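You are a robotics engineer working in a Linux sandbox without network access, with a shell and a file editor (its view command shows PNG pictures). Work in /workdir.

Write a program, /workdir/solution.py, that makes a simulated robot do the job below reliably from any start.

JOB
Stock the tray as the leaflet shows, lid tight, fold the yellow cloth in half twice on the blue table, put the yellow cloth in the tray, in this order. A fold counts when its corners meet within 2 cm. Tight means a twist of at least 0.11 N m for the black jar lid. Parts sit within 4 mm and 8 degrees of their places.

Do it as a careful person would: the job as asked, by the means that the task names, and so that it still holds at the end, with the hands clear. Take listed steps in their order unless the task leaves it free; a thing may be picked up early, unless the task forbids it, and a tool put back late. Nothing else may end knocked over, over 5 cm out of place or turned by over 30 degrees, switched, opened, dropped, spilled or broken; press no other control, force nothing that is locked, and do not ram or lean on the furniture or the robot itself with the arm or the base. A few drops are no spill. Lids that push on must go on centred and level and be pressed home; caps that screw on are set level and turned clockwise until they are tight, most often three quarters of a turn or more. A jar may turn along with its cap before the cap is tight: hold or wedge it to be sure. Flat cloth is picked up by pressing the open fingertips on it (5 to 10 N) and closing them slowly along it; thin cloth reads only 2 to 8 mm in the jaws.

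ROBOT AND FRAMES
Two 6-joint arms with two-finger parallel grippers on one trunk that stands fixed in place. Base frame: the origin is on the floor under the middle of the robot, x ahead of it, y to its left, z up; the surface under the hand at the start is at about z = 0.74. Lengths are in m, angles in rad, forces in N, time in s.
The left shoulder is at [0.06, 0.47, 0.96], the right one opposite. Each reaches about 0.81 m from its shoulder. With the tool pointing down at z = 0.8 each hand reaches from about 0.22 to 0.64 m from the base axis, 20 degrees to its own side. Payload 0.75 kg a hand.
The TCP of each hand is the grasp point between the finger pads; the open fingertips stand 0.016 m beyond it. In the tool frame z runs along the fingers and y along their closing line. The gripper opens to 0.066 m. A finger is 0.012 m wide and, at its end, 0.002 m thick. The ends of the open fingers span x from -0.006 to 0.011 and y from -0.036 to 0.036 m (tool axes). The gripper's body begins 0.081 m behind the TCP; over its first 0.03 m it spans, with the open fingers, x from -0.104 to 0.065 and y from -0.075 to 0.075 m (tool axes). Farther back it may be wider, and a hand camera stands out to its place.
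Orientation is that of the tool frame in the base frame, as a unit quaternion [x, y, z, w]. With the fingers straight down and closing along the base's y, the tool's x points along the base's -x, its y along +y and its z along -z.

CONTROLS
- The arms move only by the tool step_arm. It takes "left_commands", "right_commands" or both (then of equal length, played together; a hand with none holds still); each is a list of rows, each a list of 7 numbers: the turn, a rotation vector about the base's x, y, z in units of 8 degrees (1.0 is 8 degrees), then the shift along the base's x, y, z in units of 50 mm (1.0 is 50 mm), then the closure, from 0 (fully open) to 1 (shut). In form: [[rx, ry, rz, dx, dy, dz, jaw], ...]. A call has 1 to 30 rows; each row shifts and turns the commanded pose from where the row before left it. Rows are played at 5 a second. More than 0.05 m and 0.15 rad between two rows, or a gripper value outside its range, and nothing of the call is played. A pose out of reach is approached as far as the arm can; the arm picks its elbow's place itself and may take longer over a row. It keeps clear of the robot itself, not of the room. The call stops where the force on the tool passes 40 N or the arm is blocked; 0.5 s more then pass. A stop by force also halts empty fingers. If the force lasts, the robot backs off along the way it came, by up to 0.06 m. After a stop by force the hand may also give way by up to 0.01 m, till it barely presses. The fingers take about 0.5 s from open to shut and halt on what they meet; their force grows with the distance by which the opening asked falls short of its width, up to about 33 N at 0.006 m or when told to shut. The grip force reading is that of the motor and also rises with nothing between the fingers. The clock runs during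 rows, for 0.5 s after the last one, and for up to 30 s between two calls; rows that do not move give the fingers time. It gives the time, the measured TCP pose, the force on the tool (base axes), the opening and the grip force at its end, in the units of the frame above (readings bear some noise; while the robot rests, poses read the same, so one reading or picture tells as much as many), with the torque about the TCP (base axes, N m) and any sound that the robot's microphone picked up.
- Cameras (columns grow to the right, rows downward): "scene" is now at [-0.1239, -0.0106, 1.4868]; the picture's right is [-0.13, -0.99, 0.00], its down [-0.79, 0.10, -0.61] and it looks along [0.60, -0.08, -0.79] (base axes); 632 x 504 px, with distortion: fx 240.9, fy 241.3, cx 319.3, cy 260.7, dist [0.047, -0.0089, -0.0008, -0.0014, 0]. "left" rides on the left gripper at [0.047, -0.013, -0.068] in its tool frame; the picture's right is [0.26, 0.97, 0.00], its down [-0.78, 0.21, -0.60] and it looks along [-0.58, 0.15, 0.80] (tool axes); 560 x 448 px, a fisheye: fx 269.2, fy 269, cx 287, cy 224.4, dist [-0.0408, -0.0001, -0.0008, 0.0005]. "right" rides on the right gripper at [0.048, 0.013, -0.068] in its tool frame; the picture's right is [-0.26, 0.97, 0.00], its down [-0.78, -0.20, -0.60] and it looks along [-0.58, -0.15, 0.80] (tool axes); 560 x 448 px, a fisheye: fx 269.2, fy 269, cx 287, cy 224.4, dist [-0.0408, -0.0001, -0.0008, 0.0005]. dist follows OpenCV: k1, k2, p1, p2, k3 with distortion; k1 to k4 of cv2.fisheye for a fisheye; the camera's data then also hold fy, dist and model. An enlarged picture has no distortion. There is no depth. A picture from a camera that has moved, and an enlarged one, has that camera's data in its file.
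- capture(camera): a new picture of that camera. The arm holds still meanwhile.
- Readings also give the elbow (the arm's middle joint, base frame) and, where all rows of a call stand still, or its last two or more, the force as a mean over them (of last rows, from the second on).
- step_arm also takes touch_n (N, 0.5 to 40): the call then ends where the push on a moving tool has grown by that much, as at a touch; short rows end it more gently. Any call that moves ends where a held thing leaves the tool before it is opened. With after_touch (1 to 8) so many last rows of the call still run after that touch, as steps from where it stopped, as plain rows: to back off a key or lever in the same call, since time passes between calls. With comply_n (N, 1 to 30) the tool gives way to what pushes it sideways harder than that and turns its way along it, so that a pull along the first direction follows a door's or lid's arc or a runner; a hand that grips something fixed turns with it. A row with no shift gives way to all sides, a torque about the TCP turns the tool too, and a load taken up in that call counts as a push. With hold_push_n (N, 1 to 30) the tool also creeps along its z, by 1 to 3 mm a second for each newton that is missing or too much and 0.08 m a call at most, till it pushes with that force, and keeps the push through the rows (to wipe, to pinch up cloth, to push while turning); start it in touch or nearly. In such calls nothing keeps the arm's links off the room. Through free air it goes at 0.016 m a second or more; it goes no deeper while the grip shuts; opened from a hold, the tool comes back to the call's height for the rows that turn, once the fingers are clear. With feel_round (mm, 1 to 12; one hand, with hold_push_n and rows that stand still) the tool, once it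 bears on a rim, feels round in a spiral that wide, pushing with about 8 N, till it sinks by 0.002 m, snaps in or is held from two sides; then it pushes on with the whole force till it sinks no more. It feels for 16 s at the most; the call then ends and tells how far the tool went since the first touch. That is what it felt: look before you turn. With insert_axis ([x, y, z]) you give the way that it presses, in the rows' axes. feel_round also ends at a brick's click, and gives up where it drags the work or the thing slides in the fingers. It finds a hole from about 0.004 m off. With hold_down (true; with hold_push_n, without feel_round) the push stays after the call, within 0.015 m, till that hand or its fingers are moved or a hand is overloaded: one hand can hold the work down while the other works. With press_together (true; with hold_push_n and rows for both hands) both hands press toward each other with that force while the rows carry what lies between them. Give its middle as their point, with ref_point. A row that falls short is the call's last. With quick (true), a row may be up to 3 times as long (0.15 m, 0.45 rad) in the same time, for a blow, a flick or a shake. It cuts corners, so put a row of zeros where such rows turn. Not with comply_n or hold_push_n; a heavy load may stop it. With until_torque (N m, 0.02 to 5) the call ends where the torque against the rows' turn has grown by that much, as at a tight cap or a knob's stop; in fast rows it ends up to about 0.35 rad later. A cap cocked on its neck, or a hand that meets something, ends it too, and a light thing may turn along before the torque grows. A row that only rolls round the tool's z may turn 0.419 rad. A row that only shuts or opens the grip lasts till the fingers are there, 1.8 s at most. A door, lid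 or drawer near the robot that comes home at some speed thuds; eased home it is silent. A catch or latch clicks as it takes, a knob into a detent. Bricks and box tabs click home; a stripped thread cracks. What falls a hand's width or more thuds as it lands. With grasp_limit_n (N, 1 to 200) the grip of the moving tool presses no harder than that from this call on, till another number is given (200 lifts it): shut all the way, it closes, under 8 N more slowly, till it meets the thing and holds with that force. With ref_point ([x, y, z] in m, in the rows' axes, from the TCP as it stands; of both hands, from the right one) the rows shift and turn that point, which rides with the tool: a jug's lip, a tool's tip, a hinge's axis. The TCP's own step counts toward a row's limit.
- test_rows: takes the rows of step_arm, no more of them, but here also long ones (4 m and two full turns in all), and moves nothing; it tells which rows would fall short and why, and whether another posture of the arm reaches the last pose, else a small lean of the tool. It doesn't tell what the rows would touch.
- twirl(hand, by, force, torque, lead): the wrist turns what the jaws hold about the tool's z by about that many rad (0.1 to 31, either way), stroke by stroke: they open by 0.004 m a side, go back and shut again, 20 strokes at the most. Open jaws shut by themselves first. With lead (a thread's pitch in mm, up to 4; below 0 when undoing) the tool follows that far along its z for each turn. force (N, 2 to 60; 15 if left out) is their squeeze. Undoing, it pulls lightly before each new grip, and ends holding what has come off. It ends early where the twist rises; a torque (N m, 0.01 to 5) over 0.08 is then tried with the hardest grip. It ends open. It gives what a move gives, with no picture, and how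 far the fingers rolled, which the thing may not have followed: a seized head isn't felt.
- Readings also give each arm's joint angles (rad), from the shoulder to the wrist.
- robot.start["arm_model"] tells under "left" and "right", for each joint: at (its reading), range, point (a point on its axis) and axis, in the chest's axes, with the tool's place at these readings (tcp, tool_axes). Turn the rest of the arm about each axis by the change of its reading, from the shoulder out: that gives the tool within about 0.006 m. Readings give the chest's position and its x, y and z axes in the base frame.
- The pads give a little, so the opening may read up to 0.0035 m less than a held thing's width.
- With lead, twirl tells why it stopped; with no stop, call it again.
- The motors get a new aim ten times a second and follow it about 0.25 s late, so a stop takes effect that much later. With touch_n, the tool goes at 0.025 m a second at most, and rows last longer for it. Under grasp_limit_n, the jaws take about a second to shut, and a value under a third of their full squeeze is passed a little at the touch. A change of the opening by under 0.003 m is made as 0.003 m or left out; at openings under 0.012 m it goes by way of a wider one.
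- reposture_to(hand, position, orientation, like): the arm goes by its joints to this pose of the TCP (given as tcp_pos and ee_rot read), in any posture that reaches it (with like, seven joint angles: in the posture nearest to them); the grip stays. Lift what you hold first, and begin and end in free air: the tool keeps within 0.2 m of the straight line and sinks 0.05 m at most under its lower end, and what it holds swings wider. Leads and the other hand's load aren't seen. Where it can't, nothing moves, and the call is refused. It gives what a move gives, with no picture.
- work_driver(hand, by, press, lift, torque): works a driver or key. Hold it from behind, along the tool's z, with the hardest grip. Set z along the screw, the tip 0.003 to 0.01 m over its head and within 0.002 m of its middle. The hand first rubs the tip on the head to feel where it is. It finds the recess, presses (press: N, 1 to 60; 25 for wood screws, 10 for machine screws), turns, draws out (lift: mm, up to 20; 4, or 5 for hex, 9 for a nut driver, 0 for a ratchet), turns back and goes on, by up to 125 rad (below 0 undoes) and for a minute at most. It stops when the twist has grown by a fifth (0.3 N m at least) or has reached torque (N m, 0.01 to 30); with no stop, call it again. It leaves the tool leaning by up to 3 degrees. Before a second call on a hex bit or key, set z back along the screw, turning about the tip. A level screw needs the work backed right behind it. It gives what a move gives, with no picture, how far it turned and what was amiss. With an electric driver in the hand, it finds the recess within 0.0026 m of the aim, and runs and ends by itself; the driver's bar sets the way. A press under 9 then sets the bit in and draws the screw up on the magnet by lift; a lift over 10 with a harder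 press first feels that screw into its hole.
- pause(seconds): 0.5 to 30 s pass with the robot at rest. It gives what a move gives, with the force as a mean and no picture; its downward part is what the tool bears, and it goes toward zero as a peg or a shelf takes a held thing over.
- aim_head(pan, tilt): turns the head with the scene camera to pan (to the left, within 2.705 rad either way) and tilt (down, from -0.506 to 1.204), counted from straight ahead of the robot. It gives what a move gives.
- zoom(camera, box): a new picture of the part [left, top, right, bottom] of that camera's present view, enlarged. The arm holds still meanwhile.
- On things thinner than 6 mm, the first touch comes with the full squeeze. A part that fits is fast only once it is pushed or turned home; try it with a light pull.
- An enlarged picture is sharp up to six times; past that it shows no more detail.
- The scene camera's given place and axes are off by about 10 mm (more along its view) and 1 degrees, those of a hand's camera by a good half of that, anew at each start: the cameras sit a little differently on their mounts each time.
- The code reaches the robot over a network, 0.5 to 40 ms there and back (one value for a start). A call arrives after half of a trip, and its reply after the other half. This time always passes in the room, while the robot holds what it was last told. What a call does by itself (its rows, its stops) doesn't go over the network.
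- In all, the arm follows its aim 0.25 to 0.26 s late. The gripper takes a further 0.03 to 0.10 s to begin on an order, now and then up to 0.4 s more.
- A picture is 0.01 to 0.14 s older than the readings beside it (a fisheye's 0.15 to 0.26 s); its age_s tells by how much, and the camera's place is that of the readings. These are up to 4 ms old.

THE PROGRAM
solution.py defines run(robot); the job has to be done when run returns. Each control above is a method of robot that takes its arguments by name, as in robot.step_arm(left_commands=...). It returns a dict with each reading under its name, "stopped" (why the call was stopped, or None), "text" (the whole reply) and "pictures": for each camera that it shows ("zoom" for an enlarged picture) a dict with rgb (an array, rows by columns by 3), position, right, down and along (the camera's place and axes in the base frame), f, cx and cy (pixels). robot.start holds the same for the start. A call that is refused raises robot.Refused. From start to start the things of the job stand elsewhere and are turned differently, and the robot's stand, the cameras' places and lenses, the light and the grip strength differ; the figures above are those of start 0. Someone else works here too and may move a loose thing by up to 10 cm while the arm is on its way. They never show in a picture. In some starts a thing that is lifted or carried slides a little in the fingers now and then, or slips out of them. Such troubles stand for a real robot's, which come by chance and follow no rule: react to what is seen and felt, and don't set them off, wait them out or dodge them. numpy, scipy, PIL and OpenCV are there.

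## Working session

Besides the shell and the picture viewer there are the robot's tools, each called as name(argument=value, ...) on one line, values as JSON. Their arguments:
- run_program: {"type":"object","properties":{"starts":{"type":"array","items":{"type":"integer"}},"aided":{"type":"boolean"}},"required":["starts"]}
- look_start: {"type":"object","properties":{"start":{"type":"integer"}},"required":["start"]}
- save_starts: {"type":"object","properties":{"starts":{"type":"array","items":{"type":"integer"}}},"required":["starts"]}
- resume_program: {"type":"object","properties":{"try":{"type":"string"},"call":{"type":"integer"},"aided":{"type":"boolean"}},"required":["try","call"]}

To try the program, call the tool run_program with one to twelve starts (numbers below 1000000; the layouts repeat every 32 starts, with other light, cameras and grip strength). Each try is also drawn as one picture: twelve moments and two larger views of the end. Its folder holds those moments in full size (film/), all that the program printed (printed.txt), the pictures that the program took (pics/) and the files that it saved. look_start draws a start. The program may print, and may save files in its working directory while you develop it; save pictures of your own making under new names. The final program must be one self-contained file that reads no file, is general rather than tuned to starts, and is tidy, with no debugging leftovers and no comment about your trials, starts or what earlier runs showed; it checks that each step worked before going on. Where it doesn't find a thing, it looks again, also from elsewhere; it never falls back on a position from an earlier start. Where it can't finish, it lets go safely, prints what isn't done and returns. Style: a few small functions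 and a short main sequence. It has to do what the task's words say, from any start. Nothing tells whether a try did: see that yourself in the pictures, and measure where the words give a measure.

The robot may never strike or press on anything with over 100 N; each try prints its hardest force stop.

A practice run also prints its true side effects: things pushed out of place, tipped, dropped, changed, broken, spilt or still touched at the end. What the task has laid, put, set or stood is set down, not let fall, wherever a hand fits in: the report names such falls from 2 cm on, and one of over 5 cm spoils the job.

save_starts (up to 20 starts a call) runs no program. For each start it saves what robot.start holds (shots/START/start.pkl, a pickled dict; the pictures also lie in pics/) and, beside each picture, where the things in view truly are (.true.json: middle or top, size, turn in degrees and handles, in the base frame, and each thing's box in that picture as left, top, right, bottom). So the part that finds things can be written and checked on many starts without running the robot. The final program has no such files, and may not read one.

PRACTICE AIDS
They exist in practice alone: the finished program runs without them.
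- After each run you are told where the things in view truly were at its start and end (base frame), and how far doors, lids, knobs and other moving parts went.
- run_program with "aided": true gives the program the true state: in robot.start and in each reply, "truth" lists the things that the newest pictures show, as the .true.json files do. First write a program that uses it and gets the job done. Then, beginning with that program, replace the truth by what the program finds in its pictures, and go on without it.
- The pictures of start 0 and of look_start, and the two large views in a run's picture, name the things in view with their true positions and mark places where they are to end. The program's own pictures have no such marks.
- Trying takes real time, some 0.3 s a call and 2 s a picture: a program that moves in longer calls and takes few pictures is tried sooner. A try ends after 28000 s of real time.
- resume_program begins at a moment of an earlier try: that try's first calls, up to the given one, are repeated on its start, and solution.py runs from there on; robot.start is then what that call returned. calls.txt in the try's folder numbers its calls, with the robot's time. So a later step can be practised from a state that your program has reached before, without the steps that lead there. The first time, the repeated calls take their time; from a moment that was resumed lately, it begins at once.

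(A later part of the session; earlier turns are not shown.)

run_program(starts=[194,196,200,202,27,28,29,30,118,87,133,82], aided=true)

```text
start 194: the program ran to its end; ended at 523 s after 337 calls; force stops 0; side effects: trial jar on the floor; trial lid on the floor; trial spray on the floor; trial roller broken; compress cloth is still touched; picture: runs/046_start194/film.png
truly, at the start (base frame, m): white tester jar middle [0.544, 0.084, 0.766], turned 114.0 degrees; tester spray middle [0.508, 0.185, 0.779], turned 75.0 degrees; orange roll-on middle [0.28, 0.043, 0.775], turned -27.0 degrees; massage stick middle [0.412, -0.047, 0.749], turned -74.0 degrees; black jar lid middle [0.459, 0.07, 0.747], turned -119.0 degrees; yellow cloth middle [0.57, 0.298, 0.758], its own corners [[0.517, 0.238, 0.741], [0.494, 0.38, 0.742], [0.631, 0.268, 0.755], [0.627, 0.163, 0.741]], 28% lying open; blue table top [0.546, 0.018, 0.74], turned 90.0 degrees; tray top [0.416, -0.282, 0.746], turned -90.0 degrees; red coupling middle [0.516, 0.572, 0.748], turned 90.0 degrees; yellow plug middle [0.624, 0.573, 0.746], turned 90.0 degrees; wooden tray middle [0.45, -0.282, 0.755], turned -90.0 degrees; blue coupling middle [0.461, 0.672, 0.748], turned 90.0 degrees
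truly, at the end (base frame, m): tester spray middle [0.574, 0.256, 0.015], turned 107.0 degrees; orange roll-on middle [-8.451, 3.449, -59.965], turned -26.0 degrees; massage stick middle [0.017, -0.176, 0.055], turned -84.0 degrees; yellow cloth middle [0.453, 0.056, 0.742], its own corners [[0.306, 0.221, 0.741], [0.292, -0.091, 0.741], [0.594, -0.101, 0.751], [0.58, 0.181, 0.758]], 94% lying open; blue table top [0.546, 0.018, 0.74], turned 90.0 degrees; tray top [0.416, -0.282, 0.746], turned -90.0 degrees; spray carton middle [0.346, -0.56, 0.756], turned -6.0 degrees; soap middle [0.461, -0.56, 0.75], turned -6.0 degrees; wooden tray middle [0.45, -0.282, 0.755], turned -90.0 degrees; red coupling middle [0.516, 0.572, 0.748], turned 90.0 degrees; tray leaflet middle [0.746, -0.186, 0.873], turned -91.0 degrees; balm tin middle [0.551, -0.565, 0.749], turned -90.0 degrees; gift box inner wall middle [0.446, -0.673, 0.741], turned to -0.0 degrees (shut 90.0, open 0.0); gift box right front ear middle [0.325, -0.726, 0.741], turned to -0.0 degrees (shut 90.0, open 0.0); gift box wall top middle [0.446, -0.7, 0.741], turned to -0.0 degrees (shut 90.0, open 0.0); nozzle stand middle [0.776, 0.57, 0.853], turned -90.0 degrees
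truly, parts that move: gift box inner wall turns from 90 (shut) to 0 (open) degrees: -0 at the start, -0 to -0 on the way, -0 at the end; gift box right front ear turns from 90 (shut) to 0 (open) degrees: -0 at the start, -0 to -0 on the way, -0 at the end; gift box wall top turns from 90 (shut) to 0 (open) degrees: -0 at the start, -0 to -0 on the way, -0 at the end; gift box front wall turns from 90 (shut) to 0 (open) degrees: -0 at the start, -0 to -0 on the way, -0 at the end
practice time is up

start 196: the program ran to its end; ended at 556 s after 347 calls; force stops 0; side effects: trial lid on the floor; trial spray on the floor; trial roller on the floor; picture: runs/046_start196/film.png
truly, at the start (base frame, m): white tester jar middle [0.551, -0.107, 0.766], turned 162.0 degrees; tester spray middle [0.302, 0.171, 0.779], turned -117.0 degrees; orange roll-on middle [0.328, 0.053, 0.775], turned 97.0 degrees; massage stick middle [0.358, -0.083, 0.749], turned -127.0 degrees; black jar lid middle [0.455, 0.05, 0.747], turned 119.0 degrees; yellow cloth middle [0.563, 0.325, 0.756], its own corners [[0.498, 0.278, 0.741], [0.511, 0.428, 0.742], [0.619, 0.298, 0.756], [0.587, 0.2, 0.741]], 31% lying open; blue table top [0.546, 0.018, 0.74], turned 90.0 degrees; tray top [0.416, -0.282, 0.746], turned -90.0 degrees; wooden tray middle [0.45, -0.282, 0.755], turned -90.0 degrees; tray leaflet middle [0.732, -0.202, 0.873], turned -90.0 degrees
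truly, at the end (base frame, m): white tester jar middle [0.095, -0.193, 0.068], turned 44.0 degrees; massage stick middle [0.166, -0.137, 0.055], turned 40.0 degrees; yellow cloth middle [0.445, 0.061, 0.742], its own corners [[0.594, -0.095, 0.753], [0.594, 0.209, 0.753], [0.285, 0.218, 0.741], [0.293, -0.094, 0.748]], 97% lying open; blue table top [0.546, 0.018, 0.74], turned 90.0 degrees; tray top [0.416, -0.282, 0.746], turned -90.0 degrees; spray carton middle [0.346, -0.56, 0.756], turned -6.0 degrees; soap middle [0.461, -0.56, 0.75], turned -6.0 degrees; wooden tray middle [0.45, -0.282, 0.755], turned -90.0 degrees; red coupling middle [0.516, 0.572, 0.748], turned 90.0 degrees; balm tin middle [0.551, -0.565, 0.749], turned -90.0 degrees; gift box inner wall middle [0.446, -0.673, 0.741], turned to -0.0 degrees (shut 90.0, open 0.0); blue coupling middle [0.461, 0.672, 0.748], turned 90.0 degrees; gift box right front ear middle [0.326, -0.726, 0.741], turned to -0.0 degrees (shut 90.0, open 0.0); gift box wall top middle [0.446, -0.7, 0.741], turned to -0.0 degrees (shut 90.0, open 0.0); gift box front wall middle [0.446, -0.727, 0.741], turned to -0.0 degrees (shut 90.0, open 0.0)
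truly, parts that move: gift box inner wall turns from 90 (shut) to 0 (open) degrees: -0 at the start, -0 to -0 on the way, -0 at the end; gift box right front ear turns from 90 (shut) to 0 (open) degrees: -0 at the start, -0 to -0 on the way, -0 at the end; gift box wall top turns from 90 (shut) to 0 (open) degrees: -0 at the start, -0 to -0 on the way, -0 at the end; gift box front wall turns from 90 (shut) to 0 (open) degrees: -0 at the start, -0 to -0 on the way, -0 at the end
practice time is up

start 200: the program ran to its end; ended at 494 s after 332 calls; force stops 0; side effects: trial jar on the floor; trial lid on the floor; trial stick on the floor; trial spray on the floor; trial roller broken; compress cloth is still touched; picture: runs/046_start200/film.png
truly, at the start (base frame, m): white tester jar middle [0.502, 0.214, 0.766], turned 130.0 degrees; tester spray middle [0.611, 0.081, 0.779], turned 102.0 degrees; orange roll-on middle [0.343, 0.042, 0.775], turned -9.0 degrees; massage stick middle [0.431, 0.026, 0.749], turned -119.0 degrees; black jar lid middle [0.538, 0.003, 0.747], turned -108.0 degrees; yellow cloth middle [0.587, 0.379, 0.758], its own corners [[0.549, 0.308, 0.741], [0.5, 0.455, 0.741], [0.642, 0.381, 0.771], [0.644, 0.257, 0.741]], 30% lying open; blue table top [0.596, 0.068, 0.74], turned 90.0 degrees; tray top [0.466, -0.232, 0.746], turned -90.0 degrees; wooden tray middle [0.5, -0.232, 0.755], turned -90.0 degrees
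truly, at the end (base frame, m): white tester jar middle [0.251, 0.159, 0.028], turned 130.0 degrees; tester spray middle [0.68, -0.449, 0.015], turned -51.0 degrees; orange roll-on middle [-8.386, 3.465, -59.998], turned 25.0 degrees; massage stick middle [0.212, 0.114, 0.01], turned -129.0 degrees; black jar lid middle [0.124, 0.22, 0.007], turned -1.0 degrees; yellow cloth middle [0.537, 0.077, 0.749], its own corners [[0.605, 0.237, 0.76], [0.496, 0.024, 0.767], [0.558, -0.084, 0.741], [0.399, 0.134, 0.764]], 52% lying open; blue table top [0.596, 0.068, 0.74], turned 90.0 degrees; tray top [0.466, -0.232, 0.746], turned -90.0 degrees; spray carton middle [0.396, -0.51, 0.756], turned -6.0 degrees; soap middle [0.511, -0.51, 0.75], turned -6.0 degrees; red coupling middle [0.566, 0.622, 0.748], turned 90.0 degrees; gift box right front ear middle [0.376, -0.676, 0.741], turned to -0.0 degrees (shut 90.0, open 0.0); gift box inner wall middle [0.496, -0.623, 0.741], turned to -0.0 degrees (shut 90.0, open 0.0); gift box wall top middle [0.496, -0.65, 0.741], turned to -0.0 degrees (shut 90.0, open 0.0); tray leaflet middle [0.794, -0.162, 0.873], turned -89.0 degrees; balm tin middle [0.601, -0.515, 0.749], turned -90.0 degrees
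truly, parts that move: gift box right front ear turns from 90 (shut) to 0 (open) degrees: -0 at the start, -0 to -0 on the way, -0 at the end; gift box inner wall turns from 90 (shut) to 0 (open) degrees: -0 at the start, -0 to -0 on the way, -0 at the end; gift box wall top turns from 90 (shut) to 0 (open) degrees: -0 at the start, -0 to -0 on the way, -0 at the end; gift box front wall turns from 90 (shut) to 0 (open) degrees: -0 at the start, -0 to -0 on the way, -0 at the end
practice time is up

start 202: the program ran to its end; ended at 633 s after 405 calls; force stops 0; side effects: trial jar on the floor; trial lid on the floor; trial spray on the floor; trial roller broken; picture: runs/046_start202/film.png
truly, at the start (base frame, m): white tester jar middle [0.53, 0.081, 0.766], turned -144.0 degrees; tester spray middle [0.336, 0.063, 0.779], turned -10.0 degrees; orange roll-on middle [0.479, 0.159, 0.775], turned -95.0 degrees; massage stick middle [0.375, -0.119, 0.749], turned -88.0 degrees; black jar lid middle [0.42, 0.078, 0.747], turned 63.0 degrees; yellow cloth middle [0.557, 0.351, 0.758], its own corners [[0.497, 0.296, 0.741], [0.508, 0.428, 0.767], [0.593, 0.324, 0.776], [0.591, 0.229, 0.742]], 26% lying open; blue table top [0.546, 0.018, 0.74], turned 90.0 degrees; tray top [0.416, -0.282, 0.746], turned -90.0 degrees; red coupling middle [0.516, 0.572, 0.748], turned 90.0 degrees; wooden tray middle [0.45, -0.282, 0.755], turned -90.0 degrees; yellow plug middle [0.624, 0.573, 0.746], turned 90.0 degrees; blue coupling middle [0.461, 0.672, 0.748], turned 90.0 degrees; nozzle stand middle [0.776, 0.57, 0.853], turned -90.0 degrees; tray leaflet middle [0.73, -0.184, 0.873], turned -89.0 degrees
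truly, at the end (base frame, m): white tester jar middle [0.243, 0.159, 0.027], turned -108.0 degrees; orange roll-on middle [-8.454, 3.443, -59.965], turned -98.0 degrees; yellow cloth middle [0.452, 0.059, 0.742], its own corners [[0.598, -0.093, 0.752], [0.299, -0.101, 0.741], [0.294, 0.214, 0.743], [0.609, 0.212, 0.742]], 98% lying open; blue table top [0.546, 0.018, 0.74], turned 90.0 degrees; tray top [0.416, -0.282, 0.746], turned -90.0 degrees; spray carton middle [0.346, -0.56, 0.756], turned -6.0 degrees; soap middle [0.461, -0.56, 0.75], turned -6.0 degrees; wooden tray middle [0.45, -0.282, 0.755], turned -90.0 degrees; red coupling middle [0.516, 0.572, 0.748], turned 90.0 degrees; gift box inner wall middle [0.446, -0.673, 0.741], turned to -0.0 degrees (shut 90.0, open 0.0); blue coupling middle [0.461, 0.672, 0.748], turned 90.0 degrees; balm tin middle [0.551, -0.565, 0.749], turned -90.0 degrees; gift box right front ear middle [0.326, -0.726, 0.741], turned to -0.0 degrees (shut 90.0, open 0.0); gift box wall top middle [0.446, -0.7, 0.741], turned to -0.0 degrees (shut 90.0, open 0.0)
truly, parts that move: gift box inner wall turns from 90 (shut) to 0 (open) degrees: -0 at the start, -0 to -0 on the way, -0 at the end; gift box right front ear turns from 90 (shut) to 0 (open) degrees: -0 at the start, -0 to -0 on the way, -0 at the end; gift box wall top turns from 90 (shut) to 0 (open) degrees: -0 at the start, -0 to -0 on the way, -0 at the end; gift box front wall turns from 90 (shut) to 0 (open) degrees: -0 at the start, -0 to -0 on the way, -0 at the end
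practice time is up

start 27: the program ran to its end; ended at 489 s after 318 calls; force stops 0; side effects: trial jar on the floor; trial lid on the floor; trial spray on the floor; trial roller broken; picture: runs/046_start27/film.png
truly, at the start (base frame, m): white tester jar middle [0.384, 0.052, 0.766], turned -50.0 degrees; tester spray middle [0.569, 0.072, 0.779], turned 177.0 degrees; orange roll-on middle [0.526, -0.001, 0.775], turned -77.0 degrees; massage stick middle [0.359, -0.033, 0.749], turned -114.0 degrees; black jar lid middle [0.302, 0.192, 0.747], turned -166.0 degrees; yellow cloth middle [0.563, 0.347, 0.759], its own corners [[0.53, 0.283, 0.741], [0.473, 0.414, 0.762], [0.609, 0.356, 0.784], [0.671, 0.239, 0.741]], 32% lying open; blue table top [0.546, 0.018, 0.74], turned 90.0 degrees; tray top [0.416, -0.282, 0.746], turned -90.0 degrees; wooden tray middle [0.45, -0.282, 0.755], turned -90.0 degrees; tray leaflet middle [0.745, -0.161, 0.873], turned -89.0 degrees
truly, at the end (base frame, m): orange roll-on middle [-8.436, 3.466, -59.972], turned -49.0 degrees; massage stick middle [0.068, -0.16, 0.055], turned 83.0 degrees; yellow cloth middle [0.445, 0.065, 0.741], its own corners [[0.294, 0.226, 0.744], [0.281, -0.082, 0.741], [0.595, -0.097, 0.741], [0.601, 0.21, 0.75]], 98% lying open; blue table top [0.546, 0.018, 0.74], turned 90.0 degrees; tray top [0.416, -0.282, 0.746], turned -90.0 degrees; spray carton middle [0.346, -0.56, 0.756], turned -6.0 degrees; soap middle [0.461, -0.56, 0.75], turned -6.0 degrees; wooden tray middle [0.45, -0.282, 0.755], turned -90.0 degrees; red coupling middle [0.516, 0.572, 0.748], turned 90.0 degrees; balm tin middle [0.551, -0.565, 0.749], turned -90.0 degrees; gift box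 inner wall middle [0.446, -0.673, 0.741], turned to -0.0 degrees (shut 90.0, open 0.0); blue coupling middle [0.461, 0.672, 0.748], turned 90.0 degrees; gift box right front ear middle [0.325, -0.726, 0.741], turned to -0.0 degrees (shut 90.0, open 0.0); gift box wall top middle [0.446, -0.7, 0.741], turned to -0.0 degrees (shut 90.0, open 0.0); gift box front wall middle [0.446, -0.728, 0.741], turned to -0.0 degrees (shut 90.0, open 0.0)
truly, parts that move: gift box inner wall turns from 90 (shut) to 0 (open) degrees: -0 at the start, -0 to -0 on the way, -0 at the end; gift box right front ear turns from 90 (shut) to 0 (open) degrees: -0 at the start, -0 to -0 on the way, -0 at the end; gift box wall top turns from 90 (shut) to 0 (open) degrees: -0 at the start, -0 to -0 on the way, -0 at the end; gift box front wall turns from 90 (shut) to 0 (open) degrees: -0 at the start, -0 to -0 on the way, -0 at the end
practice time is up

start 28: the program ran to its end; ended at 718 s after 412 calls; force stops 0; side effects: trial lid on the floor; trial stick on the floor; trial spray on the floor; trial roller on the floor; picture: runs/046_start28/film.png
truly, at the start (base frame, m): white tester jar middle [0.449, -0.001, 0.766], turned -36.0 degrees; tester spray middle [0.545, 0.019, 0.779], turned -60.0 degrees; orange roll-on middle [0.346, 0.172, 0.775], turned 111.0 degrees; massage stick middle [0.352, -0.075, 0.749], turned -115.0 degrees; black jar lid middle [0.643, 0.101, 0.747], turned 75.0 degrees; yellow cloth middle [0.49, 0.308, 0.756], its own corners [[0.457, 0.234, 0.741], [0.393, 0.344, 0.767], [0.536, 0.298, 0.769], [0.586, 0.191, 0.741]], 31% lying open; blue table top [0.546, 0.018, 0.74], turned 90.0 degrees; tray top [0.416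, -0.282, 0.746], turned -90.0 degrees; wooden tray middle [0.45, -0.282, 0.755], turned -90.0 degrees; tray leaflet middle [0.727, -0.185, 0.873], turned -92.0 degrees
truly, at the end (base frame, m): white tester jar middle [0.139, -0.116, 0.068], turned -66.0 degrees; tester spray middle [0.541, -0.01, 0.015], turned 74.0 degrees; massage stick middle [0.061, -0.352, 0.01], turned 169.0 degrees; yellow cloth middle [0.411, -0.277, 0.75], its own corners [[0.491, -0.198, 0.747], [0.475, -0.205, 0.754], [0.471, -0.191, 0.754], [0.486, -0.189, 0.752]], 27% lying open; blue table top [0.546, 0.018, 0.74], turned 90.0 degrees; tray top [0.416, -0.282, 0.746], turned -90.0 degrees; spray carton middle [0.346, -0.56, 0.756], turned -6.0 degrees; soap middle [0.461, -0.56, 0.75], turned -6.0 degrees; wooden tray middle [0.45, -0.282, 0.755], turned -90.0 degrees; red coupling middle [0.516, 0.572, 0.748], turned 90.0 degrees; gift box inner wall middle [0.446, -0.673, 0.741], turned to -0.0 degrees (shut 90.0, open 0.0); balm tin middle [0.551, -0.565, 0.749], turned -90.0 degrees; gift box right front ear middle [0.325, -0.726, 0.741], turned to -0.0 degrees (shut 90.0, open 0.0); blue coupling middle [0.461, 0.672, 0.748], turned 90.0 degrees; gift box wall top middle [0.446, -0.7, 0.741], turned to -0.0 degrees (shut 90.0, open 0.0); gift box front wall middle [0.446, -0.728, 0.741], turned to -0.0 degrees (shut 90.0, open 0.0)
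truly, parts that move: gift box inner wall turns from 90 (shut) to 0 (open) degrees: -0 at the start, -0 to -0 on the way, -0 at the end; gift box right front ear turns from 90 (shut) to 0 (open) degrees: -0 at the start, -0 to -0 on the way, -0 at the end; gift box wall top turns from 90 (shut) to 0 (open) degrees: -0 at the start, -0 to -0 on the way, -0 at the end; gift box front wall turns from 90 (shut) to 0 (open) degrees: -0 at the start, -0 to -0 on the way, -0 at the end

start 29: the program ran to its end; ended at 636 s after 391 calls; force stops 0; side effects: trial jar on the floor; trial lid on the floor; trial stick on the floor; trial spray on the floor; trial roller broken; picture: runs/046_start29/film.png
truly, at the start (base frame, m): white tester jar middle [0.489, -0.107, 0.766], turned -71.0 degrees; tester spray middle [0.487, 0.057, 0.779], turned 71.0 degrees; orange roll-on middle [0.604, 0.045, 0.775], turned -89.0 degrees; massage stick middle [0.384, -0.12, 0.749], turned -73.0 degrees; black jar lid middle [0.325, 0.052, 0.747], turned -62.0 degrees; yellow cloth middle [0.567, 0.266, 0.757], its own corners [[0.554, 0.187, 0.741], [0.49, 0.304, 0.766], [0.61, 0.26, 0.773], [0.685, 0.167, 0.741]], 29% lying open; blue table top [0.546, 0.018, 0.74], turned 90.0 degrees; tray top [0.416, -0.282, 0.746], turned -90.0 degrees; wooden tray middle [0.45, -0.282, 0.755], turned -90.0 degrees
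truly, at the end (base frame, m): orange roll-on middle [-8.465, 3.432, -59.974], turned -107.0 degrees; black jar lid middle [0.23, 0.163, 0.009], turned -53.0 degrees; yellow cloth middle [0.449, 0.057, 0.742], its own corners [[0.596, -0.093, 0.751], [0.3, -0.102, 0.741], [0.293, 0.212, 0.743], [0.59, 0.206, 0.741]], 96% lying open; blue table top [0.546, 0.018, 0.74], turned 90.0 degrees; tray top [0.416, -0.282, 0.746], turned -90.0 degrees; spray carton middle [0.346, -0.56, 0.756], turned -6.0 degrees; soap middle [0.461, -0.56, 0.75], turned -6.0 degrees; wooden tray middle [0.45, -0.282, 0.755], turned -90.0 degrees; red coupling middle [0.516, 0.572, 0.748], turned 90.0 degrees; balm tin middle [0.551, -0.565, 0.749], turned -90.0 degrees; gift box inner wall middle [0.446, -0.673, 0.741], turned to -0.0 degrees (shut 90.0, open 0.0); blue coupling middle [0.461, 0.672, 0.748], turned 90.0 degrees; gift box right front ear middle [0.325, -0.726, 0.741], turned to -0.0 degrees (shut 90.0, open 0.0); gift box wall top middle [0.446, -0.7, 0.741], turned to -0.0 degrees (shut 90.0, open 0.0)
truly, parts that move: gift box inner wall turns from 90 (shut) to 0 (open) degrees: -0 at the start, -0 to -0 on the way, -0 at the end; gift box right front ear turns from 90 (shut) to 0 (open) degrees: -0 at the start, -0 to -0 on the way, -0 at the end; gift box wall top turns from 90 (shut) to 0 (open) degrees: -0 at the start, -0 to -0 on the way, -0 at the end; gift box front wall turns from 90 (shut) to 0 (open) degrees: -0 at the start, -0 to -0 on the way, -0 at the end
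practice time is up

start 30: the program ran to its end; ended at 689 s after 406 calls; force stops 0; side effects: trial jar on the floor; trial lid on the floor; trial spray on the floor; trial roller broken; picture: runs/046_start30/film.png
truly, at the start (base frame, m): white tester jar middle [0.561, 0.021, 0.766], turned 1.0 degrees; tester spray middle [0.514, -0.098, 0.779], turned -96.0 degrees; orange roll-on middle [0.291, 0.155, 0.775], turned -163.0 degrees; massage stick middle [0.395, -0.104, 0.749], turned -65.0 degrees; black jar lid middle [0.448, 0.041, 0.747], turned -157.0 degrees; yellow cloth middle [0.503, 0.327, 0.757], its own corners [[0.486, 0.253, 0.741], [0.395, 0.379, 0.747], [0.551, 0.339, 0.757], [0.619, 0.23, 0.742]], 31% lying open; blue table top [0.546, 0.018, 0.74], turned 90.0 degrees; tray top [0.416, -0.282, 0.746], turned -90.0 degrees; wooden tray middle [0.45, -0.282, 0.755], turned -90.0 degrees
truly, at the end (base frame, m): orange roll-on middle [-8.45, 3.45, -59.965], turned -163.0 degrees; massage stick middle [0.109, -0.157, 0.055], turned -95.0 degrees; yellow cloth middle [0.4, -0.283, 0.75], its own corners [[0.446, -0.185, 0.75], [0.447, -0.185, 0.752], [0.452, -0.184, 0.755], [0.45, -0.208, 0.749]], 25% lying open; blue table top [0.546, 0.018, 0.74], turned 90.0 degrees; tray top [0.416, -0.282, 0.746], turned -90.0 degrees; spray carton middle [0.346, -0.56, 0.756], turned -6.0 degrees; soap middle [0.461, -0.56, 0.75], turned -6.0 degrees; wooden tray middle [0.45, -0.282, 0.755], turned -90.0 degrees; red coupling middle [0.516, 0.572, 0.748], turned 90.0 degrees; blue coupling middle [0.461, 0.672, 0.748], turned 90.0 degrees; gift box inner wall middle [0.446, -0.673, 0.741], turned to -0.0 degrees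 (shut 90.0, open 0.0); balm tin middle [0.551, -0.565, 0.749], turned -90.0 degrees; gift box right front ear middle [0.325, -0.726, 0.741], turned to -0.0 degrees (shut 90.0, open 0.0); gift box wall top middle [0.446, -0.7, 0.741], turned to -0.0 degrees (shut 90.0, open 0.0); gift box front wall middle [0.446, -0.728, 0.741], turned to -0.0 degrees (shut 90.0, open 0.0)
truly, parts that move: gift box inner wall turns from 90 (shut) to 0 (open) degrees: -0 at the start, -0 to -0 on the way, -0 at the end; gift box right front ear turns from 90 (shut) to 0 (open) degrees: -0 at the start, -0 to -0 on the way, -0 at the end; gift box wall top turns from 90 (shut) to 0 (open) degrees: -0 at the start, -0 to -0 on the way, -0 at the end; gift box front wall turns from 90 (shut) to 0 (open) degrees: -0 at the start, -0 to -0 on the way, -0 at the end

start 118: the program ran to its end; ended at 539 s after 365 calls; force stops 0; side effects: trial jar on the floor; trial lid on the floor; trial stick on the floor; trial spray on the floor; trial roller broken; compress cloth is still touched; picture: runs/046_start118/film.png
truly, at the start (base frame, m): white tester jar middle [0.499, 0.01, 0.766], turned -136.0 degrees; tester spray middle [0.444, 0.144, 0.779], turned 176.0 degrees; orange roll-on middle [0.545, 0.153, 0.775], turned -170.0 degrees; massage stick middle [0.436, -0.09, 0.749], turned -56.0 degrees; black jar lid middle [0.576, -0.104, 0.747], turned -17.0 degrees; yellow cloth middle [0.602, 0.344, 0.757], its own corners [[0.551, 0.284, 0.741], [0.54, 0.451, 0.746], [0.644, 0.321, 0.76], [0.657, 0.205, 0.741]], 30% lying open; blue table top [0.596, 0.018, 0.74], turned 90.0 degrees; tray top [0.466, -0.282, 0.746], turned -90.0 degrees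; wooden tray middle [0.5, -0.282, 0.755], turned -90.0 degrees
truly, at the end (base frame, m): white tester jar middle [0.344, -0.239, 0.022], turned -170.0 degrees; tester spray middle [0.134, 0.254, 0.015], turned -173.0 degrees; orange roll-on middle [-8.396, 3.443, -59.966], turned -169.0 degrees; massage stick middle [0.208, -0.291, 0.01], turned 94.0 degrees; black jar lid middle [0.269, -0.156, 0.007], turned -167.0 degrees; yellow cloth middle [0.513, 0.063, 0.743], its own corners [[0.38, 0.234, 0.742], [0.625, 0.189, 0.758], [0.609, -0.096, 0.763], [0.348, -0.081, 0.742]], 85% lying open; blue table top [0.596, 0.018, 0.74], turned 90.0 degrees; tray top [0.466, -0.282, 0.746], turned -90.0 degrees; spray carton middle [0.396, -0.56, 0.756], turned -6.0 degrees; soap middle [0.511, -0.56, 0.75], turned -6.0 degrees; yellow plug middle [0.674, 0.573, 0.746], turned 90.0 degrees; red coupling middle [0.566, 0.572, 0.748], turned 90.0 degrees; tray leaflet middle [0.791, -0.207, 0.873], turned -91.0 degrees; wooden tray middle [0.5, -0.282, 0.755], turned -90.0 degrees; gift box right front ear middle [0.376, -0.726, 0.741], turned to -0.0 degrees (shut 90.0, open 0.0); nozzle stand middle [0.826, 0.57, 0.853], turned -90.0 degrees
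truly, parts that move: gift box right front ear turns from 90 (shut) to 0 (open) degrees: -0 at the start, -0 to -0 on the way, -0 at the end; gift box inner wall turns from 90 (shut) to 0 (open) degrees: -0 at the start, -0 to -0 on the way, -0 at the end; gift box wall top turns from 90 (shut) to 0 (open) degrees: -0 at the start, -0 to -0 on the way, -0 at the end
practice time is up

start 87: the program ran to its end; ended at 589 s after 361 calls; force stops 0; side effects: trial jar on the floor; trial stick on the floor; trial roller broken; picture: runs/046_start87/film.png
truly, at the start (base frame, m): white tester jar middle [0.608, 0.054, 0.766], turned 172.0 degrees; tester spray middle [0.499, 0.106, 0.779], turned -46.0 degrees; orange roll-on middle [0.521, -0.084, 0.775], turned -91.0 degrees; massage stick middle [0.438, -0.044, 0.749], turned -82.0 degrees; black jar lid middle [0.399, 0.058, 0.747], turned -150.0 degrees; yellow cloth middle [0.521, 0.32, 0.757], its own corners [[0.477, 0.246, 0.741], [0.449, 0.397, 0.742], [0.565, 0.298, 0.772], [0.585, 0.22, 0.741]], 27% lying open; blue table top [0.596, 0.068, 0.74], turned 90.0 degrees; tray top [0.466, -0.232, 0.746], turned -90.0 degrees; wooden tray middle [0.5, -0.232, 0.755], turned -90.0 degrees
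truly, at the end (base frame, m): white tester jar middle [0.263, 0.143, 0.022], turned -119.0 degrees; tester spray middle [-0.005, 0.206, 0.061], turned -102.0 degrees; orange roll-on middle [-8.398, 3.502, -59.965], turned -93.0 degrees; massage stick middle [0.232, -0.116, 0.01], turned 108.0 degrees; black jar lid middle [0.167, 0.134, 0.053], turned -11.0 degrees; yellow cloth middle [0.496, 0.111, 0.742], its own corners [[0.339, -0.048, 0.746], [0.34, 0.266, 0.741], [0.652, 0.266, 0.748], [0.635, -0.044, 0.75]], 97% lying open; blue table top [0.596, 0.068, 0.74], turned 90.0 degrees; tray top [0.466, -0.232, 0.746], turned -90.0 degrees; spray carton middle [0.396, -0.51, 0.756], turned -6.0 degrees; soap middle [0.511, -0.51, 0.75], turned -6.0 degrees; gift box right front ear middle [0.376, -0.676, 0.741], turned to -0.0 degrees (shut 90.0, open 0.0); gift box inner wall middle [0.496, -0.623, 0.741], turned to -0.0 degrees (shut 90.0, open 0.0); gift box wall top middle [0.496, -0.65, 0.741], turned to -0.0 degrees (shut 90.0, open 0.0); balm tin middle [0.601, -0.515, 0.749], turned -90.0 degrees; gift box front wall middle [0.496, -0.677, 0.741], turned to -0.0 degrees (shut 90.0, open 0.0); wooden tray middle [0.5, -0.232, 0.755], turned -90.0 degrees
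truly, parts that move: gift box right front ear turns from 90 (shut) to 0 (open) degrees: -0 at the start, -0 to -0 on the way, -0 at the end; gift box inner wall turns from 90 (shut) to 0 (open) degrees: -0 at the start, -0 to -0 on the way, -0 at the end; gift box wall top turns from 90 (shut) to 0 (open) degrees: -0 at the start, -0 to -0 on the way, -0 at the end; gift box front wall turns from 90 (shut) to 0 (open) degrees: -0 at the start, -0 to -0 on the way, -0 at the end
practice time is up

start 133: the program ran to its end; ended at 478 s after 302 calls; force stops 0; side effects: trial jar on the floor; trial lid on the floor; trial stick on the floor; trial spray on the floor; trial roller broken; picture: runs/046_start133/film.png
truly, at the start (base frame, m): white tester jar middle [0.507, 0.015, 0.766], turned 103.0 degrees; tester spray middle [0.508, 0.206, 0.779], turned -122.0 degrees; orange roll-on middle [0.418, -0.022, 0.775], turned 173.0 degrees; massage stick middle [0.405, 0.033, 0.749], turned -100.0 degrees; black jar lid middle [0.341, 0.144, 0.747], turned -74.0 degrees; yellow cloth middle [0.585, 0.425, 0.758], its own corners [[0.574, 0.35, 0.741], [0.493, 0.452, 0.766], [0.609, 0.419, 0.78], [0.707, 0.349, 0.742]], 26% lying open; blue table top [0.546, 0.118, 0.74], turned 90.0 degrees; tray top [0.416, -0.182, 0.746], turned -90.0 degrees; wooden tray middle [0.45, -0.182, 0.755], turned -90.0 degrees; tray leaflet middle [0.74, -0.117, 0.873], turned -90.0 degrees
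truly, at the end (base frame, m): orange roll-on middle [-8.447, 3.555, -59.966], turned 172.0 degrees; massage stick middle [0.225, 0.203, 0.01], turned -117.0 degrees; yellow cloth middle [0.379, 0.088, 0.744], its own corners [[0.559, -0.018, 0.751], [0.276, -0.008, 0.756], [0.262, 0.265, 0.748], [0.286, -0.004, 0.765]], 48% lying open; blue table top [0.546, 0.118, 0.74], turned 90.0 degrees; tray top [0.416, -0.182, 0.746], turned -90.0 degrees; spray carton middle [0.346, -0.46, 0.756], turned -6.0 degrees; soap middle [0.461, -0.46, 0.75], turned -6.0 degrees; gift box right front ear middle [0.325, -0.626, 0.741], turned to -0.0 degrees (shut 90.0, open 0.0); gift box inner wall middle [0.446, -0.573, 0.741], turned to -0.0 degrees (shut 90.0, open 0.0); gift box wall top middle [0.446, -0.6, 0.741], turned to -0.0 degrees (shut 90.0, open 0.0); gift box front wall middle [0.446, -0.628, 0.741], turned to -0.0 degrees (shut 90.0, open 0.0); balm tin middle [0.551, -0.465, 0.749], turned -90.0 degrees; gift box right side middle [0.325, -0.723, 0.741], turned to 0.0 degrees (shut 90.0, open 0.0); red coupling middle [0.516, 0.672, 0.748], turned 90.0 degrees; gift box middle [0.446, -0.723, 0.741], turned -180.0 degrees
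truly, parts that move: gift box right front ear turns from 90 (shut) to 0 (open) degrees: -0 at the start, -0 to -0 on the way, -0 at the end; gift box inner wall turns from 90 (shut) to 0 (open) degrees: -0 at the start, -0 to -0 on the way, -0 at the end; gift box wall top turns from 90 (shut) to 0 (open) degrees: -0 at the start, -0 to -0 on the way, -0 at the end; gift box front wall turns from 90 (shut) to 0 (open) degrees: -0 at the start, -0 to -0 on the way, -0 at the end; gift box right side turns from 90 (shut) to 0 (open) degrees: 0 at the start, 0 to 0 on the way, 0 at the end
practice time is up

start 82: the program ran to its end; ended at 512 s after 318 calls; force stops 0; side effects: trial jar on the floor; trial lid on the floor; trial stick on the floor; trial spray on the floor; trial roller broken; picture: runs/046_start82/film.png
truly, at the start (base frame, m): white tester jar middle [0.57, 0.025, 0.766], turned -174.0 degrees; tester spray middle [0.495, -0.16, 0.779], turned -116.0 degrees; orange roll-on middle [0.379, -0.088, 0.775], turned 86.0 degrees; massage stick middle [0.412, -0.151, 0.749], turned -123.0 degrees; black jar lid middle [0.521, -0.062, 0.747], turned -28.0 degrees; yellow cloth middle [0.515, 0.242, 0.757], its own corners [[0.45, 0.182, 0.741], [0.457, 0.339, 0.743], [0.566, 0.229, 0.756], [0.565, 0.132, 0.741]], 29% lying open; blue table top [0.546, -0.032, 0.74], turned 90.0 degrees; tray top [0.416, -0.332, 0.746], turned -90.0 degrees; wooden tray middle [0.45, -0.332, 0.755], turned -90.0 degrees
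truly, at the end (base frame, m): white tester jar middle [0.125, 0.355, 0.022], turned -168.0 degrees; orange roll-on middle [-8.45, 3.4, -59.965], turned 86.0 degrees; yellow cloth middle [0.45, 0.05, 0.742], its own corners [[0.291, 0.204, 0.743], [0.299, -0.104, 0.757], [0.603, -0.103, 0.751], [0.601, 0.207, 0.754]], 98% lying open; blue table top [0.546, -0.032, 0.74], turned 90.0 degrees; tray top [0.416, -0.332, 0.746], turned -90.0 degrees; spray carton middle [0.346, -0.61, 0.756], turned -6.0 degrees; wooden tray middle [0.45, -0.332, 0.755], turned -90.0 degrees; soap middle [0.461, -0.61, 0.75], turned -6.0 degrees; red coupling middle [0.516, 0.522, 0.748], turned 90.0 degrees; blue coupling middle [0.461, 0.622, 0.748], turned 90.0 degrees; balm tin middle [0.551, -0.615, 0.749], turned -90.0 degrees; gift box inner wall middle [0.446, -0.723, 0.741], turned to -0.0 degrees (shut 90.0, open 0.0)
truly, parts that move: gift box inner wall turns from 90 (shut) to 0 (open) degrees: -0 at the start, -0 to -0 on the way, -0 at the end; gift box right front ear turns from 90 (shut) to 0 (open) degrees: -0 at the start, -0 to -0 on the way, -0 at the end
practice time is up
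```

```bash
cd /workdir; for s in 194 196 200 202 27 28 29 30 118 87 133 82; do echo "=== $s"; grep -v "\] move\|\] press" runs/046_start$s/log.txt | grep "variant\|\] quad\|\] smooth\|\] flat\|mismatch\|\] step\|refused" | cut -c1-110 | sed 's/\[ */[/g; s/  */ /g' | awk '{ $1=""; print }' | sed "s/'limit': 470, //" | grep -v " step " | cut -c1-95; done
```

```text
=== 194
 t=126] variant {'name': 'A', 'squeeze': 4, 'stroke': (0.015, 3), 'ear': 0.004, 'strip': Fals
 t=268] flat [317. 317. 317. 320.] [7. 4. 9. 2.] -0.006 0.004 0
 t=268] quad 1 [317. 318. 316. 318.] [8. 4. 8. 2.] [0.4342 0.0633 0.742 ] 0.2
 t=268] smooth 1 0 11 11 117
 t=302] smooth 1 2 6 12 68
 t=336] quad 1 [317. 314. 284. 287.] [5. 2. 8. 1.] [0.4284 0.0555 0.742 ] 0.9
 t=336] flat [317. 314. 284. 287.] [5. 2. 8. 1.] -0.012 -0.005 1
 t=396] flat [307. 317. 316. 316.] [7. 5. 5. 3.] -0.008 -0.015 4
 t=396] quad 1 [307. 317. 316. 316.] [7. 4. 5. 3.] [0.4317 0.0447 0.742 ] 3.9
 t=396] smooth 1 0 11 11 117
 t=431] smooth 1 2 8 12 92
 t=464] quad 1 [318. 315. 283. 288.] [5. 3. 3. 3.] [0.4286 0.0395 0.742 ] 4.3
 t=464] flat [318. 315. 283. 288.] [5. 3. 3. 3.] -0.011 -0.021 4
 t=523] refused practice time is up
=== 196
 t=119] variant {'name': 'B', 'squeeze': 4, 'stroke': (0.008, 6), 'ear': 0.0, 'strip': False,
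 t=225] flat [314. 315. 318. 318.] [8. 2. 11. 5.] 0.013 0.009 -2
 t=225] quad 1 [313. 315. 318. 318.] [8. 3. 10. 5.] [0.4479 0.0689 0.742 ] -1.8
 t=225] smooth 1 0 11 11 117
 t=264] smooth 1 1 0 12 0
 t=264] smooth 1 2 8 12 92
 t=301] smooth 1 3 11 12 131
 t=338] quad 1 [303. 313. 314. 297.] [4. 6. 1. 3.] [0.4467 0.0538 0.742 ] -5.1
 t=338] flat [303. 313. 314. 297.] [4. 6. 1. 3.] 0.012 -0.006 -5
 t=395] flat [312. 320. 316. 318.] [1. 7. 4. 3.] 0.008 0.005 0
 t=395] quad 1 [312. 320. 316. 317.] [1. 7. 4. 1.] [0.4426 0.0648 0.742 ] -0.3
 t=395] smooth 1 0 11 11 118
 t=432] smooth 1 1 0 12 0
 t=432] smooth 1 2 8 12 92
 t=467] smooth 1 3 11 12 129
 t=503] quad 1 [312. 316. 308. 307.] [1. 8. 2. 2.] [0.4473 0.0468 0.742 ] -3.5
 t=503] flat [312. 316. 308. 307.] [1. 8. 2. 2.] 0.012 -0.013 -4
 t=556] refused practice time is up
=== 200
 t=106] variant {'name': 'C', 'squeeze': 4, 'stroke': (0.012, 6), 'ear': 0.008, 'strip': True
 t=494] refused practice time is up
=== 202
 t=114] variant {'name': 'B', 'squeeze': 4, 'stroke': (0.008, 6), 'ear': 0.0, 'strip': False,
 t=235] flat [314. 317. 317. 322.] [6. 3. 7. 6.] 0.005 0.001 1
 t=235] quad 1 [314. 317. 316. 321.] [6. 2. 6. 4.] [0.4542 0.0607 0.742 ] 1.6
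 t=235] smooth 1 0 11 11 117
 t=273] smooth 1 1 9 12 106
 t=309] smooth 1 2 8 12 92
 t=344] smooth 1 3 10 12 117
 t=380] quad 1 [297. 319. 307. 295.] [3. 5. 2. 6.] [0.4575 0.0457 0.742 ] -0.3
 t=380] flat [297. 319. 307. 295.] [3. 5. 2. 6.] 0.008 -0.014 0
 t=433] flat [310. 315. 312. 322.] [3. 5. 1. 11.] 0.005 -0.004 3
 t=433] quad 1 [310. 315. 312. 321.] [3. 5. 1. 11.] [0.455 0.0556 0.742 ] 2.8
 t=433] smooth 1 0 11 11 117
 t=471] smooth 1 1 9 12 104
 t=508] smooth 1 2 8 12 92
 t=542] smooth 1 3 10 12 115
 t=580] quad 1 [289. 307. 310. 299.] [3. 6. 2. 3.] [0.4573 0.0624 0.742 ] 0.7
 t=580] flat [289. 307. 310. 299.] [3. 6. 2. 3.] 0.007 0.002 1
 t=633] refused practice time is up
=== 27
 t=123] variant {'name': 'C', 'squeeze': 4, 'stroke': (0.012, 6), 'ear': 0.008, 'strip': True
 t=358] flat [315. 323. 319. 317.] [2. 11. 2. 12.] 0.009 -0.005 1
 t=358] quad 1 [315. 323. 319. 318.] [2. 11. 2. 12.] [0.4479 0.0521 0.742 ] 1.4
 t=358] smooth 1 1 8 12 92
 t=394] smooth 1 3 11 12 128
 t=430] quad 1 [294. 313. 312. 295.] [2. 2. 0. 6.] [0.4467 0.0522 0.742 ] 0.6
 t=430] flat [294. 313. 312. 295.] [2. 2. 0. 6.] 0.008 -0.005 1
 t=489] refused practice time is up
=== 28
 t=123] variant {'name': 'A', 'squeeze': 4, 'stroke': (0.015, 3), 'ear': 0.004, 'strip': Fals
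 t=281] flat [313. 315. 318. 320.] [2. 10. 4. 6.] 0.002 -0.012 3
 t=281] quad 1 [312. 314. 318. 320.] [2. 9. 4. 6.] [0.4467 0.0482 0.742 ] 3.5
 t=281] smooth 1 1 9 12 104
 t=315] smooth 1 3 11 12 128
 t=349] quad 1 [302. 309. 312. 304.] [1. 0. 0. 3.] [0.4485 0.0469 0.742 ] 1.2
 t=349] flat [302. 309. 312. 304.] [1. 0. 0. 3.] 0.004 -0.013 1
 t=406] flat [316. 318. 313. 318.] [2. 2. 2. 2.] 0.002 0.009 -2
 t=406] quad 1 [316. 318. 312. 318.] [1. 2. 1. 2.] [0.4466 0.0689 0.742 ] -1.7
 t=406] flat [316. 318. 312. 318.] [1. 2. 1. 2.] 0.002 0.009 -2
 t=454] quad 2 [314. 158. 317. 163.] [0. 5. 4. 0.] [0.3688 0.0602 0.744 ] 0.6
 t=454] mismatch 6
 t=492] quad 2 [159. 322. 157. 315.] [2. 5. 3. 1.] [0.431 0.0438 0.744 ] -0.3
 t=546] quad 2 [156. 319. 157. 311.] [2. 5. 3. 0.] [0.4328 0.0438 0.744 ] -0.9
 t=593] quad 2 [154. 319. 156. 307.] [1. 6. 3. 1.] [0.43 0.0435 0.744 ] -0.7
 t=642] quad 4 [152. 173. 173. 163.] [2. 11. 11. 1.] [0.3818 -0.0018 0.748 ] 6.0
 t=642] mismatch 35
 t=642] smooth 4 1 8 12 45
 t=676] quad 4 [158. 167. 164. 159.] [1. 5. 8. 5.] [0.3797 -0.0015 0.748 ] 2.9
 t=676] mismatch 18
 t=718] quad 4 [166. 171. 166. 153.] [4. 10. 7. 5.] [0.4064 -0.2755 0.754 ] 4.4
 t=718] mismatch 22
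=== 29
 t=124] variant {'name': 'B', 'squeeze': 4, 'stroke': (0.008, 6), 'ear': 0.0, 'strip': False,
 t=238] flat [313. 314. 318. 324.] [3. 3. 4. 7.] 0.004 -0.003 2
 t=238] quad 1 [313. 313. 318. 324.] [3. 3. 4. 6.] [0.4486 0.0564 0.742 ] 1.8
 t=238] smooth 1 0 11 11 117
 t=277] smooth 1 1 9 12 104
 t=312] smooth 1 2 8 12 92
 t=348] smooth 1 3 10 12 116
 t=384] quad 1 [288. 308. 314. 301.] [3. 0. 2. 6.] [0.45 0.059 0.742] -1.0
 t=384] flat [288. 308. 314. 301.] [3. 0. 2. 6.] 0.005 -0.001 -1
 t=437] flat [314. 318. 311. 318.] [6. 11. 3. 8.] -0.001 0.004 -2
 t=437] quad 1 [313. 317. 311. 318.] [5. 10. 3. 7.] [0.4431 0.0634 0.742 ] -1.7
 t=437] smooth 1 0 11 11 118
 t=474] smooth 1 1 9 11 96
 t=510] smooth 1 2 6 12 69
 t=546] smooth 1 3 11 12 130
 t=582] quad 1 [293. 313. 307. 296.] [5. 12. 2. 6.] [0.4437 0.0756 0.742 ] -4.6
 t=582] flat [293. 313. 307. 296.] [5. 12. 2. 6.] -0.001 0.016 -5
 t=636] refused practice time is up
=== 30
 t=132] variant {'name': 'C', 'squeeze': 4, 'stroke': (0.012, 6), 'ear': 0.008, 'strip': True
 t=262] flat [315. 321. 318. 320.] [5. 6. 3. 2.] 0.0 -0.006 1
 t=262] quad 1 [314. 320. 318. 320.] [3. 6. 3. 1.] [0.4474 0.0521 0.742 ] 0.5
 t=262] flat [314. 320. 318. 320.] [3. 6. 3. 1.] 0.0 -0.006 0
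 t=311] quad 2 [316. 159. 319. 160.] [0. 5. 6. 2.] [0.3698 0.0624 0.744 ] -1.8
 t=311] mismatch 1
 t=311] smooth 2 1 9 11 63
 t=345] smooth 2 2 8 12 46
 t=378] quad 2 [305. 158. 301. 148.] [9. 2. 4. 5.] [0.3626 0.0621 0.744 ] -0.7
 t=378] mismatch 0
 t=416] quad 2 [159. 311. 151. 301.] [1. 1. 0. 5.] [0.4342 0.0437 0.744 ] -1.0
 t=475] quad 2 [153. 310. 152. 293.] [0. 2. 1. 1.] [0.4346 0.044 0.744 ] -0.9
 t=519] quad 2 [154. 312. 153. 295.] [1. 2. 0. 1.] [0.4381 0.0447 0.744 ] -0.8
 t=570] quad 4 [154. 172. 166. 168.] [3. 15. 6. 3.] [0.3868 -0.0025 0.748 ] 3.1
 t=570] mismatch 30
 t=570] smooth 4 1 8 12 44
 t=607] quad 4 [155. 166. 159. 161.] [0. 5. 10. 1.] [0.3846 -0.0052 0.748 ] 3.3
 t=607] mismatch 17
 t=689] quad 4 [163. 159. 159. 157.] [4. 12. 9. 1.] [0.3978 -0.2891 0.754 ] 17.5
 t=689] mismatch 11
=== 118
 t=116] variant {'name': 'A', 'squeeze': 4, 'stroke': (0.015, 3), 'ear': 0.004, 'strip': Fals
 t=253] flat [318. 318. 315. 320.] [7. 1. 5. 1.] -0.002 -0.003 0
 t=253] quad 1 [318. 318. 316. 320.] [6. 1. 5. 2.] [0.4922 0.0567 0.742 ] 0.2
 t=253] smooth 1 0 11 12 129
 t=288] smooth 1 2 11 12 128
 t=321] quad 1 [315. 314. 296. 294.] [8. 0. 6. 1.] [0.4886 0.0519 0.742 ] 0.6
 t=321] flat [315. 314. 296. 294.] [8. 0. 6. 1.] -0.006 -0.008 1
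 t=396] flat [314. 312. 305. 303.] [7. 2. 7. 1.] -0.008 -0.008 1
 t=457] flat [315. 319. 315. 318.] [3. 9. 3. 1.] -0.002 0.013 -2
 t=457] quad 1 [315. 318. 314. 318.] [2. 9. 2. 0.] [0.4924 0.0727 0.742 ] -2.4
 t=457] smooth 1 1 12 12 143
 t=491] quad 1 [321. 275. 284. 319.] [4. 10. 4. 9.] [0.4799 0.08 0.742 ] -1.5
 t=491] flat [321. 275. 284. 319.] [4. 10. 4. 9.] -0.015 0.02 -2
 t=539] refused practice time is up
=== 87
 t=121] variant {'name': 'B', 'squeeze': 4, 'stroke': (0.008, 6), 'ear': 0.0, 'strip': False,
 t=250] flat [314. 313. 316. 326.] [0. 11. 3. 4.] -0.001 0.007 -1
 t=250] quad 1 [314. 313. 316. 326.] [0. 11. 2. 4.] [0.4945 0.091 0.742 ] -1.5
 t=250] smooth 1 0 12 12 144
 t=287] smooth 1 1 11 10 109
 t=324] smooth 1 2 12 11 129
 t=359] smooth 1 3 0 12 0
 t=359] quad 1 [315. 307. 305. 310.] [1. 5. 1. 4.] [0.4765 0.0908 0.742 ] -3.0
 t=359] flat [315. 307. 305. 310.] [1. 5. 1. 4.] -0.019 0.006 -3
 t=415] flat [312. 314. 314. 321.] [1. 5. 4. 2.] 0.007 0.03 -3
 t=415] quad 1 [312. 314. 314. 320.] [1. 5. 4. 1.] [0.5025 0.1148 0.742 ] -2.8
 t=415] smooth 1 0 12 11 132
 t=452] smooth 1 1 11 3 32
 t=487] smooth 1 2 11 11 118
 t=523] smooth 1 3 0 11 0
 t=523] quad 1 [314. 310. 306. 309.] [1. 0. 2. 1.] [0.486 0.1145 0.742 ] -5.9
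 t=523] flat [314. 310. 306. 309.] [1. 0. 2. 1.] -0.009 0.03 -6
 t=588] refused practice time is up
=== 133
 t=138] variant {'name': 'C', 'squeeze': 4, 'stroke': (0.012, 6), 'ear': 0.008, 'strip': True
 t=299] flat [303. 312. 319. 323.] [7. 5. 36. 8.] 0.012 0.013 -6
 t=357] flat [312. 325. 320. 316.] [3. 17. 5. 26.] 0.002 -0.016 -1
 t=357] quad 1 [311. 324. 320. 317.] [2. 16. 6. 25.] [0.447 0.1226 0.742 ] -0.5
 t=357] smooth 1 1 0 10 0
 t=357] smooth 1 3 0 12 0
 t=357] quad 1 [311. 324. 320. 318.] [1. 16. 6. 26.] [0.447 0.1226 0.742 ] -0.5
 t=357] flat [311. 324. 320. 318.] [1. 16. 6. 26.] 0.002 -0.016 0
 t=410] flat [317. 319. 315. 323.] [4. 5. 32. 6.] 0.003 0.016 1
 t=410] quad 1 [317. 317. 315. 323.] [3. 3. 33. 7.] [0.4476 0.1552 0.742 ] 0.6
 t=410] smooth 1 2 8 11 59
 t=450] quad 1 [326. 314. 266. 292.] [13. 4. 6. 7.] [0.433 0.1412 0.742 ] 3.0
 t=450] flat [326. 314. 266. 292.] [13. 4. 6. 7.] -0.012 0.002 3
 t=478] refused practice time is up
=== 82
 t=119] variant {'name': 'A', 'squeeze': 4, 'stroke': (0.015, 3), 'ear': 0.004, 'strip': Fals
 t=291] flat [304. 318. 323. 320.] [4. 2. 19. 3.] 0.018 0.008 -3
 t=353] flat [313. 322. 320. 318.] [0. 5. 13. 7.] 0.017 -0.01 2
 t=353] quad 1 [313. 322. 320. 317.] [1. 5. 12. 7.] [0.4616 0.0502 0.742 ] 2.5
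 t=353] smooth 1 1 9 12 104
 t=388] smooth 1 2 11 12 128
 t=420] smooth 1 3 10 12 117
 t=454] quad 1 [305. 313. 313. 306.] [0. 0. 4. 4.] [0.4556 0.0351 0.742 ] -0.9
 t=454] flat [305. 313. 313. 306.] [0. 0. 4. 4.] 0.011 -0.025 -1
 t=512] refused practice time is up
```

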